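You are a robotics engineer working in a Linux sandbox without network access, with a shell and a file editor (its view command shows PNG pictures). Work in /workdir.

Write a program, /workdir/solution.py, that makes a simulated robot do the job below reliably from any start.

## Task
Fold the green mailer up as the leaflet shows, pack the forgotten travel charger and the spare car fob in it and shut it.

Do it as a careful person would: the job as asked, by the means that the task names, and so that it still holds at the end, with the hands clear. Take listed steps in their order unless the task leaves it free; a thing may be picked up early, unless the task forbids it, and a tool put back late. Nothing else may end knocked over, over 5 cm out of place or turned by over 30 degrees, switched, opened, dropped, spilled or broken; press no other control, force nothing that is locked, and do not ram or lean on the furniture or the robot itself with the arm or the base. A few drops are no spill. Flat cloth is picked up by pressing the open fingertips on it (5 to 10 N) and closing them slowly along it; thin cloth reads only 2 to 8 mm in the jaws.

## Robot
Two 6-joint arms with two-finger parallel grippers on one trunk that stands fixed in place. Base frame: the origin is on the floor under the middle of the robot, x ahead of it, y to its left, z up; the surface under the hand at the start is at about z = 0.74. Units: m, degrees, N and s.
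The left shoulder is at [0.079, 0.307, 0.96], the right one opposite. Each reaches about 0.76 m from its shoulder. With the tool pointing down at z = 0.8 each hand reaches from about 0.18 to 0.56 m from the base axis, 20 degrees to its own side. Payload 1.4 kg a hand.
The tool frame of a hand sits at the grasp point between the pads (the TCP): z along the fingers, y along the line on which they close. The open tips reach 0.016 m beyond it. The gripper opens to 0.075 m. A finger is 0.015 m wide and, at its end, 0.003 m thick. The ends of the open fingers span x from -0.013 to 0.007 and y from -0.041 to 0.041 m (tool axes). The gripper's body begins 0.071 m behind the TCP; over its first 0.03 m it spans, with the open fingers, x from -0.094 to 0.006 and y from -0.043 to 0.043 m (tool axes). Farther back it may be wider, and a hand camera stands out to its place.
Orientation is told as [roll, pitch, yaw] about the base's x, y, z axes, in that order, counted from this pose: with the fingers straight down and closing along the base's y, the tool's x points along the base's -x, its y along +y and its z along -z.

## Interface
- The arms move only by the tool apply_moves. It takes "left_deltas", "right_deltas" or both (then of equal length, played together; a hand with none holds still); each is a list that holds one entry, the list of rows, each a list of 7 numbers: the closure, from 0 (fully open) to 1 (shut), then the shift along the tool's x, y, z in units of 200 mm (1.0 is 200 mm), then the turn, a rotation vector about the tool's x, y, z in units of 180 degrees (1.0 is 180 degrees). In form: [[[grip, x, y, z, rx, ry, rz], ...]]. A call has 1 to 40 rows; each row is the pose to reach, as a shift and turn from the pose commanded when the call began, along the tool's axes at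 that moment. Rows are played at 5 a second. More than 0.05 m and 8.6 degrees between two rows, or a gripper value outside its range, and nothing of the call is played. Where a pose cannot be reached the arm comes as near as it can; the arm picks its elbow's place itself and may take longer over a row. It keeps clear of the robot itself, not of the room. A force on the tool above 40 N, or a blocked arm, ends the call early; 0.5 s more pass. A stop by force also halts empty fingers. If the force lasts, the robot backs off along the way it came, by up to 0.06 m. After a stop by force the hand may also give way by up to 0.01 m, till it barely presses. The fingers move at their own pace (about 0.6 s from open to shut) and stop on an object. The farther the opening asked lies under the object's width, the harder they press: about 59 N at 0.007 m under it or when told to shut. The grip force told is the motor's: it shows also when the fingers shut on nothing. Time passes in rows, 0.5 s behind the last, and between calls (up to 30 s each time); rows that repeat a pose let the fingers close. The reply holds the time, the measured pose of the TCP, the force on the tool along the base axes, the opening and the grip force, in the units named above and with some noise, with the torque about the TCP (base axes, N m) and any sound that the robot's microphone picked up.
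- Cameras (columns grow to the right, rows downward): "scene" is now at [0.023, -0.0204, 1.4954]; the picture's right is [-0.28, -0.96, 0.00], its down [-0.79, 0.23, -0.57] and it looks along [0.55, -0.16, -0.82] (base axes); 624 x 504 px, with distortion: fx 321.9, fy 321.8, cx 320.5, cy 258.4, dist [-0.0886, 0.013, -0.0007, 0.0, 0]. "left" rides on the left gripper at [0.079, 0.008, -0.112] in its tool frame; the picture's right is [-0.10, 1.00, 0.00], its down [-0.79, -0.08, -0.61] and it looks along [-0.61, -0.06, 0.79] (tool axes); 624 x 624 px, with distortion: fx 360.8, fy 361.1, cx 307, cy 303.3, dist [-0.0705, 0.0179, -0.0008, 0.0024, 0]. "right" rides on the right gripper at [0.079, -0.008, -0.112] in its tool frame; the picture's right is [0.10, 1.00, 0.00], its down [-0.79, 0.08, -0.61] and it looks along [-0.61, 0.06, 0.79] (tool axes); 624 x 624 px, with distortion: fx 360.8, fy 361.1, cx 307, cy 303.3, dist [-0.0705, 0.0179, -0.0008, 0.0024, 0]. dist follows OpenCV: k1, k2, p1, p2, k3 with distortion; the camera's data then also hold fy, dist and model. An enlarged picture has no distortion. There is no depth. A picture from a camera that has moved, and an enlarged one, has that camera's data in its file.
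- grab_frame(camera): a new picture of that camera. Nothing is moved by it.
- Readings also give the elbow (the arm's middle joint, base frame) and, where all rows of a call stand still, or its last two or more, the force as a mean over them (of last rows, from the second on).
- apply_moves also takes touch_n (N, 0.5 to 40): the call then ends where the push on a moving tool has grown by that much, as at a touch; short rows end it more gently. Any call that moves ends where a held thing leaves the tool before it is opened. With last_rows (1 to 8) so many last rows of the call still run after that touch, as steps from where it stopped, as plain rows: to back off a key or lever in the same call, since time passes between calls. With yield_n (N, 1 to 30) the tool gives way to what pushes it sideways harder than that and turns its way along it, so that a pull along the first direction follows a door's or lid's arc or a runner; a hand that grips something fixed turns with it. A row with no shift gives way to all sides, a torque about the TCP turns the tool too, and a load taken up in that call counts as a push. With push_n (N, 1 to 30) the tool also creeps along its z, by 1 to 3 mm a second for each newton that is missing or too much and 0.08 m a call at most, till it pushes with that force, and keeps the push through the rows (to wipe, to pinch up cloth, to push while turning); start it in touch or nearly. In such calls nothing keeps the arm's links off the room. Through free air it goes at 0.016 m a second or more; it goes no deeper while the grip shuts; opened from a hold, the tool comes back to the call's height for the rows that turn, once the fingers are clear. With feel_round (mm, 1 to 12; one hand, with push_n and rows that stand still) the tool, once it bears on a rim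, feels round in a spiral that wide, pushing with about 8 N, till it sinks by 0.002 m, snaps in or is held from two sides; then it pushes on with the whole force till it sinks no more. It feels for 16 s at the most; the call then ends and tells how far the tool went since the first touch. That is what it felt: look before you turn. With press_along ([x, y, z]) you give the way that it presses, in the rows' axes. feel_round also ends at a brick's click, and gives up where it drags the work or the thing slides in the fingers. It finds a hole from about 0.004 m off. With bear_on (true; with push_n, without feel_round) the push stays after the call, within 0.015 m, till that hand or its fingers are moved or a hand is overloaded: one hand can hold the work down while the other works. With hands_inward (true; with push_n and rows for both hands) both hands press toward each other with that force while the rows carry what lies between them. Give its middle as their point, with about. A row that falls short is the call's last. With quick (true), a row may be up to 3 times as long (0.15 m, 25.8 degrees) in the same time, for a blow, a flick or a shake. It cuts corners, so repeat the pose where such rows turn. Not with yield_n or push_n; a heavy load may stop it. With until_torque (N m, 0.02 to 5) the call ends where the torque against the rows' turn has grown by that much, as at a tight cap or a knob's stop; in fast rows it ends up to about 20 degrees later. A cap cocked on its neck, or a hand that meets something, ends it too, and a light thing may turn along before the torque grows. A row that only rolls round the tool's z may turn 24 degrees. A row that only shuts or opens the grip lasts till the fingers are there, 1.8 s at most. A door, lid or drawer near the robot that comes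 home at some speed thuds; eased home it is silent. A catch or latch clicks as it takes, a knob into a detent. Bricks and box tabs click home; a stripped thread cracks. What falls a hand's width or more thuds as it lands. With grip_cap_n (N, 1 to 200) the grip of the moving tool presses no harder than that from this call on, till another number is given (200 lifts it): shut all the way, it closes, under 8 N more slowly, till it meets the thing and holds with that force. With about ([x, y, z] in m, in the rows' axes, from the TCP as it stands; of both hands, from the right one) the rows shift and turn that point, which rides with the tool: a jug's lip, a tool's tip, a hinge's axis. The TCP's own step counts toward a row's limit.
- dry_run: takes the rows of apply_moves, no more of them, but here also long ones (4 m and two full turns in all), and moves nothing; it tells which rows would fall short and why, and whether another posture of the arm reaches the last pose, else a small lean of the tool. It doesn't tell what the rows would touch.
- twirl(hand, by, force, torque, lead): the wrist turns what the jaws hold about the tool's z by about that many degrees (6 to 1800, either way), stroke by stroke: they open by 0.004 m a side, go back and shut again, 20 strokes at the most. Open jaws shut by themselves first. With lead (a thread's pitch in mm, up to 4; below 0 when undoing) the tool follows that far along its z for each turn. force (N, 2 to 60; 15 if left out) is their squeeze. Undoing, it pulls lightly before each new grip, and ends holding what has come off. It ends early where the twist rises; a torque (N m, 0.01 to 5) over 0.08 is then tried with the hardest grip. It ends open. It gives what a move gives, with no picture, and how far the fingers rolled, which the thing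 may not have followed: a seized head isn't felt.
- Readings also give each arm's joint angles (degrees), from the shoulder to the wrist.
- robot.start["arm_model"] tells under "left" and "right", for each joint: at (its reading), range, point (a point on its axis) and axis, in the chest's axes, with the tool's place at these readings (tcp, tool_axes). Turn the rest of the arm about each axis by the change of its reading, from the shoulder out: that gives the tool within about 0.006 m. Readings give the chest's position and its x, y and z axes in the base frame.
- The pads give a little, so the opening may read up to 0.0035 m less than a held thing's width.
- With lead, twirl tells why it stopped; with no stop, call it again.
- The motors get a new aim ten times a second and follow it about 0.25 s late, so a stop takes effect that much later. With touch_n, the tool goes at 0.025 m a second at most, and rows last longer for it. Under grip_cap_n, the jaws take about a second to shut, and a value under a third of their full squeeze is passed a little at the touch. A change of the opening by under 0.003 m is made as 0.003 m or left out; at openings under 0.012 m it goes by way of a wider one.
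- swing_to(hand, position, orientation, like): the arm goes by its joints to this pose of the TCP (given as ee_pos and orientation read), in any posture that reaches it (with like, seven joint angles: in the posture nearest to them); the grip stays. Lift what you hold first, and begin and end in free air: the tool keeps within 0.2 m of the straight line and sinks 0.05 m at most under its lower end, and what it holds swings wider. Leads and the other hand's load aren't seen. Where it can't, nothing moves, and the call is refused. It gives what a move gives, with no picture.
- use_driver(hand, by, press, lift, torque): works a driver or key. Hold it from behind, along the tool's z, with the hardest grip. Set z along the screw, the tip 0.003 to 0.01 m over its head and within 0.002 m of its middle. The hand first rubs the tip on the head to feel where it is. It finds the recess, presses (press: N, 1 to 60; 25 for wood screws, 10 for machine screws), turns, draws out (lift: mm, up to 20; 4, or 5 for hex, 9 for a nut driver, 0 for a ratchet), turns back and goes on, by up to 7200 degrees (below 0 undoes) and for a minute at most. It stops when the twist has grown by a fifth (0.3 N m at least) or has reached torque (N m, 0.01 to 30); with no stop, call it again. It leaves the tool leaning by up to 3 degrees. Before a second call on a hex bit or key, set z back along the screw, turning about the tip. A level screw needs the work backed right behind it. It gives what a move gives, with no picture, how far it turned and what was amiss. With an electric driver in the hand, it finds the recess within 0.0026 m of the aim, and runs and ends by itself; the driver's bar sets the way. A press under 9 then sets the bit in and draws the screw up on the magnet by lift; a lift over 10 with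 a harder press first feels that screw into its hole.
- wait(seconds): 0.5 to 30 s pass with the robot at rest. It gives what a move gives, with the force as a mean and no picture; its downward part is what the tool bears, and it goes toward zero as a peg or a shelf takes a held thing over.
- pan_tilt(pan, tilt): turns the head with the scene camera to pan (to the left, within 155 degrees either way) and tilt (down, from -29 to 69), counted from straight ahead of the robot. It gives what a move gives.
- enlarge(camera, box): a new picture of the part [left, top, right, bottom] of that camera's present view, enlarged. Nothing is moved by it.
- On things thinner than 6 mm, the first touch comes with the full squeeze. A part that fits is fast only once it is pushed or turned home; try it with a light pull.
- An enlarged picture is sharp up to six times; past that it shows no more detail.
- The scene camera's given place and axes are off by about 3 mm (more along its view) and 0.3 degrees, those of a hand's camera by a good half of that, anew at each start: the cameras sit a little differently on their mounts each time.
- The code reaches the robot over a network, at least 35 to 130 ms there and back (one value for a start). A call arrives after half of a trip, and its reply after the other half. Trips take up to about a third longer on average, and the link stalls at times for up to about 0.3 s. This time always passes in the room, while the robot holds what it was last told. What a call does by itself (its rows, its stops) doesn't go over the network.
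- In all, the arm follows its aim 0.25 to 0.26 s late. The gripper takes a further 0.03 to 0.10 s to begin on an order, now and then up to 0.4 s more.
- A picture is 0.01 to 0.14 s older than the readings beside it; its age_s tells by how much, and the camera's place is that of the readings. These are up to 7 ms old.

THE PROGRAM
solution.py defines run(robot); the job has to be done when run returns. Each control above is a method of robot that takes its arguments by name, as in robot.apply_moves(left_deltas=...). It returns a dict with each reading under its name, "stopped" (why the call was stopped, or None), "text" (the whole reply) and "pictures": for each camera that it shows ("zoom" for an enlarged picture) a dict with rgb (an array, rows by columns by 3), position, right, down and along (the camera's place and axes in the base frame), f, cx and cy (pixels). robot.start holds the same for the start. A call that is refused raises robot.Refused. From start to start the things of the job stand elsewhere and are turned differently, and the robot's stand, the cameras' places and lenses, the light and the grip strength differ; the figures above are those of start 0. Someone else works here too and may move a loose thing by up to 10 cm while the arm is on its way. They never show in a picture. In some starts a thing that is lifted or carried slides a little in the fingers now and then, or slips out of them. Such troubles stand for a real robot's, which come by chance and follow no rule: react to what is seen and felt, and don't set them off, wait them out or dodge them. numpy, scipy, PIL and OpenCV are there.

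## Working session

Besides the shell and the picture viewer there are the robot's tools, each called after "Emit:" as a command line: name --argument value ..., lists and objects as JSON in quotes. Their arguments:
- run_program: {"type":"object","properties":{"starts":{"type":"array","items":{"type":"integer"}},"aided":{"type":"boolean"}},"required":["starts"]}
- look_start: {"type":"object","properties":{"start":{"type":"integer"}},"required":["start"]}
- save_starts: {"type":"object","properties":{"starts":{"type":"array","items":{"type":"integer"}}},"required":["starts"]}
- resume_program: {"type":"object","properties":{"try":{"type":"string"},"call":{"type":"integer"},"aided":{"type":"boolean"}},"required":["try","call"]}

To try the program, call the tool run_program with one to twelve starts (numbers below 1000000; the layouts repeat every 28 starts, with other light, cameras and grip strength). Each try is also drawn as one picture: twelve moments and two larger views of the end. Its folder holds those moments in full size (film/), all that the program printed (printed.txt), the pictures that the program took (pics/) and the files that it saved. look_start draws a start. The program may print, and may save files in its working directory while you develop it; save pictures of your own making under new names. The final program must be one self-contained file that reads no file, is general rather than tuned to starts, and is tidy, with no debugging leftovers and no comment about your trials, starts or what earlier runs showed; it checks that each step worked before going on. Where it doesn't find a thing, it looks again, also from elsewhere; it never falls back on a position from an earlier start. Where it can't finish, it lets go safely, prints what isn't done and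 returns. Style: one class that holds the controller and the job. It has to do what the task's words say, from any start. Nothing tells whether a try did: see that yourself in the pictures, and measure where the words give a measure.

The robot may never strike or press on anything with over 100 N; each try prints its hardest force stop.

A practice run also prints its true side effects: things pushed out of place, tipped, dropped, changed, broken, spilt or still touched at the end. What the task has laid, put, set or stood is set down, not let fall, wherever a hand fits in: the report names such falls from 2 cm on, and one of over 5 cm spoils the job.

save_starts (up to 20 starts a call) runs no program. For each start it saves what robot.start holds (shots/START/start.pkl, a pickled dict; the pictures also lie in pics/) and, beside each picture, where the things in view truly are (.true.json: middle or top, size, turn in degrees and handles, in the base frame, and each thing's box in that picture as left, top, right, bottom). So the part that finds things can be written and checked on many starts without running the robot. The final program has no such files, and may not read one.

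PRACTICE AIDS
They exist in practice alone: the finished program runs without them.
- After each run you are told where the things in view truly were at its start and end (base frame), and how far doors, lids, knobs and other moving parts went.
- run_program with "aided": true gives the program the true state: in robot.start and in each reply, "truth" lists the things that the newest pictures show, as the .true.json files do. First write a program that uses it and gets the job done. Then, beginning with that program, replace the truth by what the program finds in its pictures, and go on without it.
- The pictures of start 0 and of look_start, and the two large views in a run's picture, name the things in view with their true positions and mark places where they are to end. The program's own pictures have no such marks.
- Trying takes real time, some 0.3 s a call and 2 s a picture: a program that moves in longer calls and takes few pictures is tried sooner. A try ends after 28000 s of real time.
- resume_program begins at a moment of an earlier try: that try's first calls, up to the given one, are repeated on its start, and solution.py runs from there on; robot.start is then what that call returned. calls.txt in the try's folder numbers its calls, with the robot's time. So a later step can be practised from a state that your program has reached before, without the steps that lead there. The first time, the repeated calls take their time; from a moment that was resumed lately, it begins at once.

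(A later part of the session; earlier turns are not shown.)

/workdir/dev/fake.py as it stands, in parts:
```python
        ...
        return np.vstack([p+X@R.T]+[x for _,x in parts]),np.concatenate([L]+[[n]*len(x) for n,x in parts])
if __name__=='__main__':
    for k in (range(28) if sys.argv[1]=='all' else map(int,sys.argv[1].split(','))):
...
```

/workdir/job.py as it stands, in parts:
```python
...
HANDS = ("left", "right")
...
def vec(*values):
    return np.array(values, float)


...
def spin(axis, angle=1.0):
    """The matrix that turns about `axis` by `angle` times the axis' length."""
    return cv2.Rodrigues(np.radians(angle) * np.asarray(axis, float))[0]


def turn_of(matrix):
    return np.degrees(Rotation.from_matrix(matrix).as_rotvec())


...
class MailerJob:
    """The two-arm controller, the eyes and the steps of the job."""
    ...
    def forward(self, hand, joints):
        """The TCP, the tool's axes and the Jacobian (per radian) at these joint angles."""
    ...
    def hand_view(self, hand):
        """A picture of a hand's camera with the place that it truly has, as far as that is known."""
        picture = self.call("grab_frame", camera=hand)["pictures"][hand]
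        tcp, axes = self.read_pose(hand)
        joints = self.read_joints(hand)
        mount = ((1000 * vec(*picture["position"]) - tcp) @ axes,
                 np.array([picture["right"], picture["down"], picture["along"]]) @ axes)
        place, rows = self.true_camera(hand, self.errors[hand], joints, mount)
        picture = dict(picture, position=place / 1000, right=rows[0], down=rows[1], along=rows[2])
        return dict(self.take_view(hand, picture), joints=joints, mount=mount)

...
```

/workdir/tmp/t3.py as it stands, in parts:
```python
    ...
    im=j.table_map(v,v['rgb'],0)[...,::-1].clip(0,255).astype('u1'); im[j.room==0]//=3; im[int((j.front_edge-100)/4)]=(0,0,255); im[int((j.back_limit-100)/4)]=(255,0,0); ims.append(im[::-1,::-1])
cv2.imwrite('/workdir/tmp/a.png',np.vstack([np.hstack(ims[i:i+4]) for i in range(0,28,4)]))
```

```bash
cd /workdir; ls runs/049_start17/pics | head -50 | tr '\n' ' '; cat > dev/m.py <<'E'
import sys,glob,cv2,numpy as np
# m.py cols W run_start:n,n,n ...   (call numbers)
cols,W=int(sys.argv[1]),int(sys.argv[2]); ims=[]
for a in sys.argv[3:]:
    r,ns=a.split(':'); r=r.split('_'); d=glob.glob(f'/workdir/runs/{r[0]}_start{r[1]}')[0]
    for n in ns.split(','):
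        fs=sorted(glob.glob(f'{d}/pics/{int(n):03d}_*.png')) if n[0]!='f' else [sorted(glob.glob(f'{d}/film/*'))[int(n[1:])]]
        i=cv2.imread(fs[0]); i=(255*(i/255.)**.8).astype('u1'); h=int(W*504/624); k=min(W/i.shape[1],h/i.shape[0]); i=cv2.resize(i,None,fx=k,fy=k,interpolation=cv2.INTER_AREA)
        o=np.zeros((h+1,W+1,3),'u1'); o[:i.shape[0],:i.shape[1]]=i; cv2.putText(o,f'{r[1]}:{n}',(3,18),0,.6,(0,0,255),2); ims.append(o)
while len(ims)%cols: ims.append(0*ims[0])
cv2.imwrite('/workdir/tmp/a.png',np.vstack([np.hstack(ims[i:i+cols]) for i in range(0,len(ims),cols)]))
E
python3 dev/m.py 3 460 049_17:24,25,29 049_24:26,29,46 049_13:24,25,27; cat runs/049_start17/pics/029*.json | head -c 700
```

```text
000_left.json 000_left.png 000_right.json 000_right.png 000_scene.json 000_scene.png 003_scene.json 003_scene.png 004_scene.json 004_scene.png 005_zoom.json 005_zoom.png 007_left.json 007_left.png 008_right.json 008_right.png 011_left.json 011_left.png 012_right.json 012_right.png 015_left.json 015_left.png 016_right.json 016_right.png 019_left.json 019_left.png 020_right.json 020_right.png 022_left.json 022_left.png 023_right.json 023_right.png 026_zoom.json 026_zoom.png 028_scene.json 028_scene.png 029_zoom.json 029_zoom.png 030_zoom.json 030_zoom.png 031_zoom.json 031_zoom.png 033_left.json 033_left.png 041_zoom.json 041_zoom.png 043_scene.json 043_scene.png 044_zoom.json 044_zoom.png {"position": [0.0207, -0.0, 1.4897], "right": [0.0001, -1.0, 0.0], "down": [-0.8652, -0.0001, -0.5014], "along": [0.5014, 0.0001, -0.8652], "f": 1703.8, "cx": 379.4, "cy": 551.2, "age_s": 0.045}Traceback (most recent call last):
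  File "/workdir/dev/m.py", line 8, in <module>
    i=cv2.imread(fs[0]); i=(255*(i/255.)**.8).astype('u1'); h=int(W*504/624); k=min(W/i.shape[1],h/i.shape[0]); i=cv2.resize(i,None,fx=k,fy=k,interpolation=cv2.INTER_AREA)
                 ~~^^^
IndexError: list index out of range
```

View /workdir/tmp/a.png

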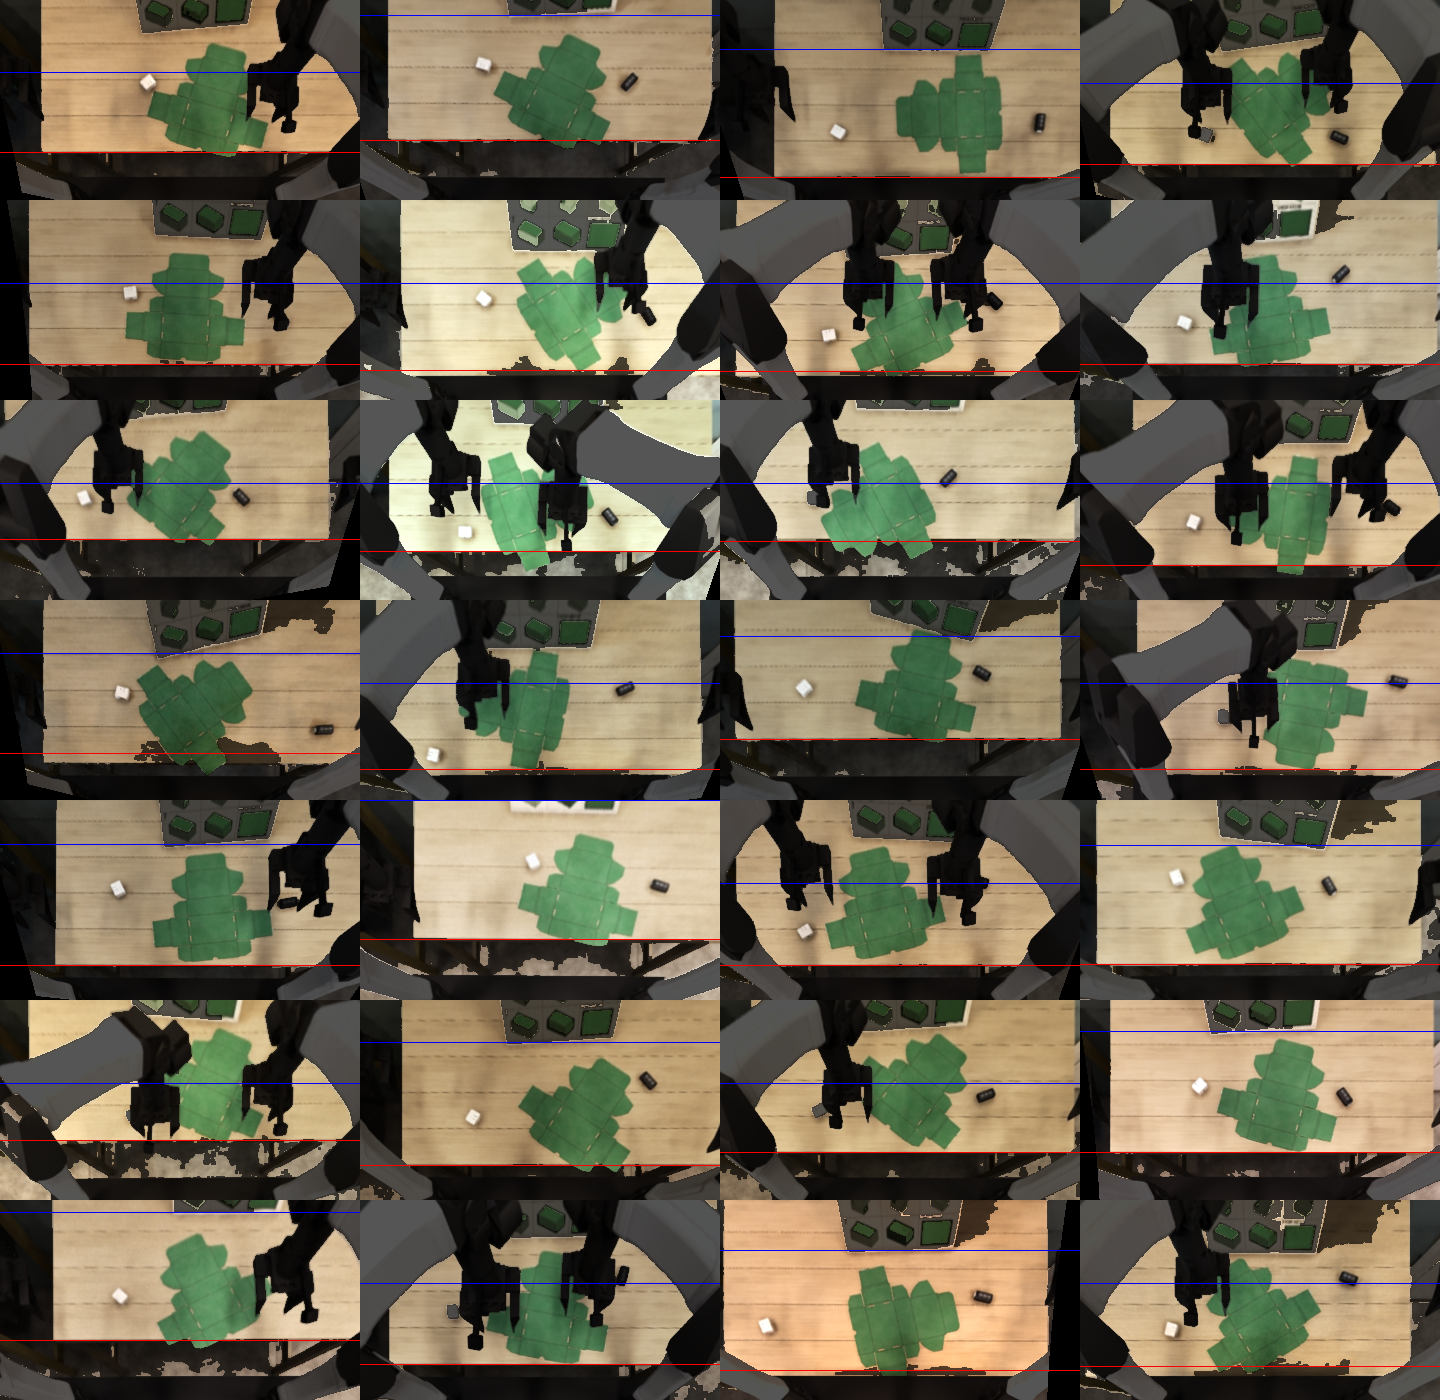

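```bash
cd /workdir; cat > dev/pics.py <<'E'
import glob,json,cv2,numpy as np,os
def rundir(r): r=r.split('_'); return glob.glob(f'/workdir/runs/{r[0]}_start{r[1]}')[0]
def picmap(d):
    calls=[int(l.split()[0]) for l in open(d+'/calls.txt') if l.split()[3].strip(':,') in('grab_frame','enlarge')]
    fs=[f for f in sorted(glob.glob(d+'/pics/*.png'),key=lambda f:int(os.path.basename(f).split('_')[0])) if not os.path.basename(f).startswith('000')]
    return dict(zip(calls[::-1],fs[::-1]))
def load(f):
    p=json.load(open(f[:-4]+'.json')); p['rgb']=cv2.imread(f)[...,::-1].copy(); return p
def montage(ims,cols,W,labels=None):
    out=[]
    for n,i in enumerate(ims):
        i=(255*(i/255.)**.8).astype('u1'); h=int(W*504/624); k=min(W/i.shape[1],h/i.shape[0]); i=cv2.resize(i,None,fx=k,fy=k,interpolation=cv2.INTER_AREA)
        o=np.zeros((h+1,W+1,3),'u1'); o[:i.shape[0],:i.shape[1]]=i[:h+1,:W+1]
        if labels: cv2.putText(o,labels[n],(3,18),0,.6,(0,0,255),2)
        out.append(o)
    while len(out)%cols: out.append(0*out[0])
    cv2.imwrite('/workdir/tmp/a.png',np.vstack([np.hstack(out[i:i+cols]) for i in range(0,len(out),cols)]))
E
cat > dev/m.py <<'E'
import sys; from pics import *
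# m.py cols W run_start:n,n,f3 ...   (call numbers; fK = film frame)
ims=[];lab=[]
for a in sys.argv[3:]:
    r,ns=a.split(':'); d=rundir(r); P=picmap(d)
    for n in ns.split(','):
        ims.append(cv2.imread(P[max(k for k in P if k<=int(n))] if n[0]!='f' else sorted(glob.glob(f'{d}/film/*'))[int(n[1:])])); lab.append(f'{r[4:]}:{n}')
montage(ims,int(sys.argv[1]),int(sys.argv[2]),lab)
E
sed -n 1,12p runs/049_start17/calls.txt; python3 dev/m.py 3 420 049_17:24,25,29 049_24:26,29,46 049_13:24,25,27
```

```text
1 1.2 s apply_moves
2 2.5 s pan_tilt
3 2.5 s grab_frame
4 3.2 s grab_frame
5 3.3 s enlarge
6 6.8 s apply_moves
7 6.8 s grab_frame
8 8.2 s grab_frame
9 12.0 s apply_moves
10 12.1 s grab_frame
11 13.2 s grab_frame
12 17.7 s apply_moves
```

View /workdir/tmp/a.png

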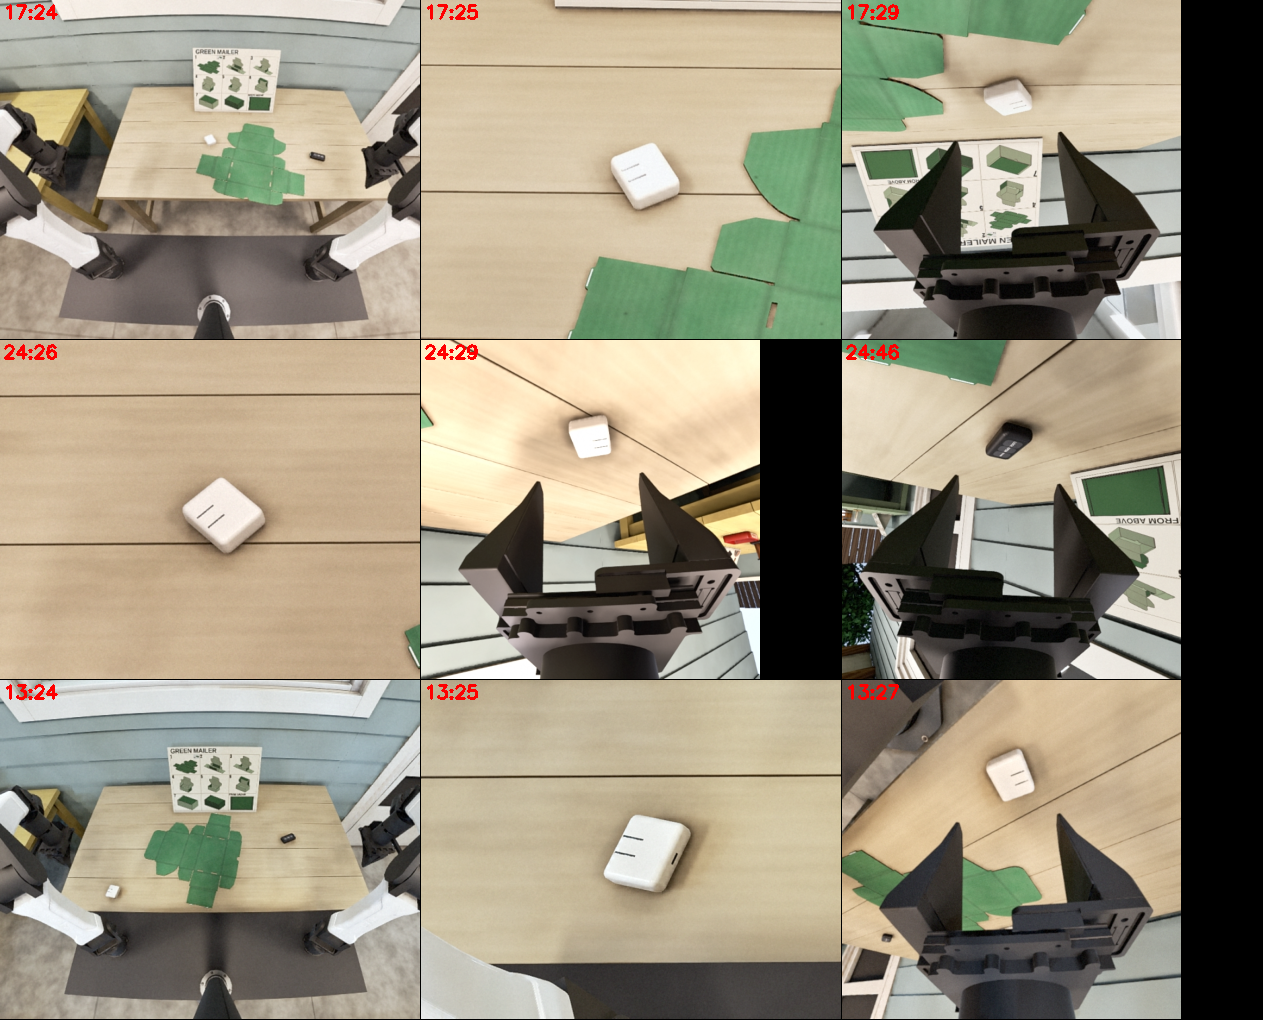

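```bash
cd /workdir; cat > tmp/c2.py <<'E'
import sys,pickle,glob; sys.path[:0]=['/workdir','/workdir/dev']
from job import *; from pics import *
np.set_printoptions(precision=1,suppress=True,linewidth=220)
def getjob(r,n=None):
    fs=sorted(glob.glob(rundir(r)+'/state_*.pkl'),key=lambda f:int(f.split('_')[-1][:-4]))
    if n: fs=[f for f in fs if int(f.split('_')[-1][:-4])<=n]
    j=MailerJob.__new__(MailerJob); j.__dict__.update(pickle.load(open(fs[-1],'rb'))); return j
if __name__=='__main__':
 for k in (4,17,24,13):
    j=getjob(f'049_{k}'); d=vec(j.mailer['x']-j.truth['x'],j.mailer['y']-j.truth['y'],0); print(k,'scene err',d,j.mailer['yaw']-j.truth['yaw'])
    for h in HANDS:
      for name,sp in (('now',[2,2,6,1.5,.2,.01]),('joint',[4,4,3,1.5,.2,.01]),('tcp',[1,1,4,1.5,.2,4]),('both',[3,3,3,1.5,.2,3])):
        spread=np.repeat(sp,3)
        def misses(sc):
            e=sc*spread; parts=[]
            for q,mount,place,axes,w in j.sightings[h]:
                tcp,R,_=j.forward(h,q+e[:6]); R=R@spin(e[15:]); mp,ma=tcp+e[6:9]+R@(mount[0]+e[9:12]),mount[1]@(R@spin(e[12:15])).T
                parts.append(w@np.r_[place-mp,turn_of(axes.T@ma)])
            return np.concatenate(parts+[sc])
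        f=least_squares(misses,np.zeros(18)); e=f.x*spread
        tips=[j.forward(h,s[0]+e[:6])[0]+e[6:9]-j.forward(h,s[0])[0] for s in j.sightings[h]]
        print('  ',h[0],name.ljust(5),'chi2 %.1f prior %.1f'%((f.fun[:-18]**2).sum(),(f.x**2).sum()),e[:6],e[6:9],e[9:12],e[15:],'tcp err',tips[0],tips[2])
E
python3 tmp/c2.py; python3 -c "
import pickle,numpy as np
for k in (4,26): print({h:np.degrees(z[:6]).round(1) for h,z in pickle.load(open(f'dev/cal{k}.pkl','rb')).items()})"
```

```text
4 scene err [0.4 0.  0. ] 0.4689137856555874
   l now   chi2 11.8 prior 20.4 [-0.3  0.8 -0.   5.4  0.8  0.2] [19.8  0.2  2. ] [ 0.3 -1.3 -1.3] [-0.  0.  0.] tcp err [ 1.1 15.9  2.3] [ 0.   7.3 -2.8]
   l joint chi2 24.3 prior 16.6 [-1.   2.2 -3.   7.2  0.8 -0.4] [10.1  0.2 -0.6] [ 0.5 -1.2 -0.4] [-0.  0.  0.] tcp err [-0.6 16.2  3. ] [ 1.1  9.5 -2.5]
   l tcp   chi2 17.6 prior 46.6 [-0.6  1.3  0.4  4.4  0.8  0.4] [18.2 -0.6  5.7] [ 0.4 -1.1 -1.5] [-0.   0.3  0.3] tcp err [ 1.1 15.6  1.3] [-0.6  7.5 -2.7]
   l both  chi2 23.4 prior 20.1 [-1.   2.1 -2.7  7.   0.8  0.8] [10.6 -0.1 -0.2] [ 0.4 -0.7 -0.5] [0.  0.1 1.2] tcp err [-0.8 15.6  2.8] [ 0.9  8.8 -2.1]
   r now   chi2 9.5 prior 9.4 [-0.3 -1.6  0.8 -1.4  0.3  1.3] [-7.4  1.1 -1.6] [ 3.2  0.5 -1.2] [-0. -0.  0.] tcp err [-3.2  1.2  4. ] [-3.4 -0.3  3.7]
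   r joint chi2 10.8 prior 8.5 [-0.1 -2.2  2.2 -2.2  0.3  1.5] [-3.6  1.2 -0.1] [ 3.   0.6 -1.8] [-0. -0. -0.] tcp err [-3.   1.   3.5] [-3.8  0.7  3.6]
   r tcp   chi2 8.8 prior 11.9 [-0.1 -1.2  0.2 -0.9  0.4  0.4] [-7.9  0.1 -1.3] [ 2.9  1.  -1.4] [-0.  -0.6  1.1] tcp err [-3.   0.7  4.3] [-3.2 -0.9  3.3]
   r both  chi2 9.7 prior 8.2 [-0.  -1.9  1.7 -1.8  0.4  1.6] [-4.2  0.8 -0.2] [ 2.6  0.5 -1.9] [-0.1 -0.5 -0.1] tcp err [-3.1  1.   3.7] [-3.7  0.6  3.6]
17 scene err [-1.9  3.8  0. ] -0.718174139000638
   l now   chi2 10.8 prior 3.2 [ 0.4 -0.   0.7 -0.2  2.  -2.3] [ 2.2 -2.7  2.9] [-0.2  0.1  0.1] [-0. -0.  0.] tcp err [2.8 3.  0.4] [-0.4  1.7 -4.4]
   l joint chi2 11.6 prior 1.6 [ 0.4  0.   0.2  0.2  2.1 -2.3] [ 1.3 -2.2  1.3] [-0.3  0.1  0.1] [-0. -0.  0.] tcp err [2.5 3.1 0.3] [-0.   1.9 -4.6]
   l tcp   chi2 11.6 prior 5.9 [ 0.3  0.   0.4  0.1  1.9 -0.5] [ 1.4 -2.7  1.8] [-0.3  1.1  0.1] [-0.1 -0.1  2. ] tcp err [1.8 2.  0.2] [-0.1  0.7 -3.6]
   l both  chi2 11.5 prior 2.0 [ 0.4  0.   0.2  0.2  2.  -1.8] [ 1.4 -2.2  1.3] [-0.3  0.4  0.1] [-0.  -0.   0.6] tcp err [2.3 2.9 0.3] [-0.   1.6 -4.4]
   r now   chi2 6.3 prior 3.2 [-0.9 -0.2  0.2  0.5 -2.2  2.2] [ 0.9  0.1 -1.8] [ 0.3  0.5 -0.5] [-0. -0.  0.] tcp err [-3.5  1.8 -1.5] [-0.4  2.1  3.1]
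   r joint chi2 6.5 prior 1.2 [-0.9 -0.   0.2  0.3 -2.2  2.2] [ 0.6 -0.1 -0.8] [ 0.3  0.5 -0.4] [-0. -0. -0.] tcp err [-3.5  1.9 -1.5] [-0.4  2.1  3.2]
   r tcp   chi2 6.8 prior 6.5 [-0.7  0.   0.2  0.4 -1.9  0.6] [ 0.7 -0.3 -0.7] [ 0.3  1.6 -0.5] [-0.2 -0.2  1.7] tcp err [-2.8  0.9 -1.6] [-0.5  1.2  2. ]
   r both  chi2 6.2 prior 1.6 [-0.9  0.   0.2  0.4 -2.1  2.2] [ 0.5 -0.1 -0.7] [ 0.3  0.7 -0.4] [-0.2 -0.1 -0. ] tcp err [-3.3  1.8 -1.4] [-0.4  2.   3. ]
24 scene err [-0.6  2.4  0. ] 0.6245680333589689
   l now   chi2 4.5 prior 5.1 [-1.3 -0.1  0.4  0.1 -2.7  2.4] [-1.2  4.7  1.1] [ 0.2 -0.7 -0.8] [ 0.  0. -0.] tcp err [-2.7  5.3  0.8] [-1.4  5.8  5.8]
   l joint chi2 5.2 prior 2.7 [-1.5 -0.4  0.8  0.  -2.8  2.3] [-0.6  3.   0.2] [ 0.1 -0.7 -0.9] [0. 0. 0.] tcp err [-2.6  5.2  0.9] [-1.8  5.5  5.7]
   l tcp   chi2 5.3 prior 12.1 [-1.2 -0.1  0.3  0.1 -2.5  0.7] [-1.   4.9  0.7] [ 0.3 -1.7 -0.8] [ 0.2  0.  -1.9] tcp err [-2.1  6.4  0.7] [-1.4  6.7  4.7]
   l both  chi2 5.1 prior 3.6 [-1.5 -0.4  0.8 -0.  -2.7  2.4] [-0.7  3.1  0.2] [ 0.2 -0.8 -0.8] [0.1 0.1 0.1] tcp err [-2.6  5.2  0.8] [-1.8  5.5  5.6]
   r now   chi2 8.2 prior 8.4 [ 0.7 -0.7  0.7  0.5  1.5 -4.6] [ 3.9  3.7 -0.8] [ 0.1  0.9 -0. ] [-0.  0. -0.] tcp err [ 1.2 -0.7  1.5] [-2.1  2.1 -2.9]
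   r joint chi2 9.3 prior 4.2 [ 0.8 -0.4  0.2  0.7  1.5 -4.6] [ 2.3  2.8 -0.5] [0.2 1.1 0.3] [-0.  0. -0.] tcp err [ 1.1 -0.7  1.7] [-2.1  1.4 -2.9]
   r tcp   chi2 7.5 prior 6.4 [ 0.6 -0.3  0.3  0.4  1.7 -0.4] [2.6 3.6 0.4] [ 0.5 -0.5  0.1] [-0.4  0.1 -4.4] tcp err [0.2 1.2 1.3] [-1.7  3.3 -1.6]
   r both  chi2 7.8 prior 3.4 [ 0.8 -0.3  0.2  0.6  1.8 -1.9] [ 2.3  2.9 -0.2] [0.4 0.3 0.3] [-0.4 -0.  -2.8] tcp err [0.6 0.4 1.6] [-1.8  2.4 -2.3]
13 scene err [5.9 2.5 0. ] 0.6174498211707462
   l now   chi2 7.2 prior 1.5 [-0.5  0.2 -0.2  0.6 -0.3 -0.8] [4.8 1.9 1.1] [ 0.7 -0.2 -0.3] [-0. -0.  0.] tcp err [4.4 5.4 1.1] [4.3 4.7 1.3]
   l joint chi2 8.1 prior 1.4 [-0.8  0.4 -0.9  1.1 -0.3 -1. ] [2.6 1.2 0.1] [ 0.7 -0.2 -0. ] [-0. -0.  0.] tcp err [4.1 5.5 1.5] [4.4 5.3 1.4]
   l tcp   chi2 7.4 prior 2.8 [-0.6  0.2 -0.2  0.5 -0.3 -0.1] [4.6 1.7 1.5] [ 0.6  0.2 -0.4] [0.  0.  0.8] tcp err [4.1 5.  1. ] [4.2 4.4 1.5]
   l both  chi2 8.0 prior 1.6 [-0.8  0.4 -0.8  1.1 -0.3 -0.6] [2.7 1.3 0.2] [ 0.7  0.  -0.1] [-0.  -0.   0.5] tcp err [4.  5.3 1.4] [4.4 5.1 1.6]
   r now   chi2 10.1 prior 2.7 [ 0.2  0.2 -0.2 -1.1  0.6  0.5] [ 0.3 -0.8 -0.9] [-1.8  0.3 -0.1] [-0.  0.  0.] tcp err [ 5.2  1.9 -1.8] [ 5.   0.  -2.3]
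   r joint chi2 10.1 prior 2.4 [ 0.2  0.2 -0.1 -1.3  0.6  0.5] [ 0.3 -0.6 -0. ] [-1.8  0.3 -0.1] [-0.  0. -0.] tcp err [ 5.3  1.9 -1.9] [ 4.9  0.  -2.4]
   r tcp   chi2 8.1 prior 3.1 [ 0.1 -0.2 -0.2 -1.1  0.5  0.2] [-0.2 -0.4 -2.4] [-1.5  0.5  0.4] [0.1 0.5 0.2] tcp err [ 5.3  1.7 -1.5] [ 5.1 -0.2 -2.2]
   r both  chi2 7.6 prior 1.6 [ 0.1 -0.1  0.3 -1.7  0.5  0.7] [ 0.5 -0.4 -0.3] [-1.5  0.3  0.2] [ 0.   0.6 -0.3] tcp err [ 5.3  2.  -2. ] [ 4.8  0.1 -2.2]
{'left': array([-1.5,  4.3, -6.7,  8.8,  0.6, -1.3]), 'right': array([ 0.4, -2. ,  2.9, -2.8,  0.3,  2.5])}
{'left': array([-1.1, -0.2,  0.7, -0.4, -0.8,  3.1]), 'right': array([ 0.3,  1.3, -2.1,  2.6,  2. , -0.8])}
```

```bash
cd /workdir; ls; wc -l src/*
```

```text
build.sh
dev
job.py
mkdev.sh
pics
runs
shots
solution.py
src
start0
tmp
  161 src/a_head.py
  296 src/b_arms.py
  311 src/c_eyes.py
  193 src/d_track.py
  368 src/e_fold.py
   79 src/f_job.py
 1408 total
```

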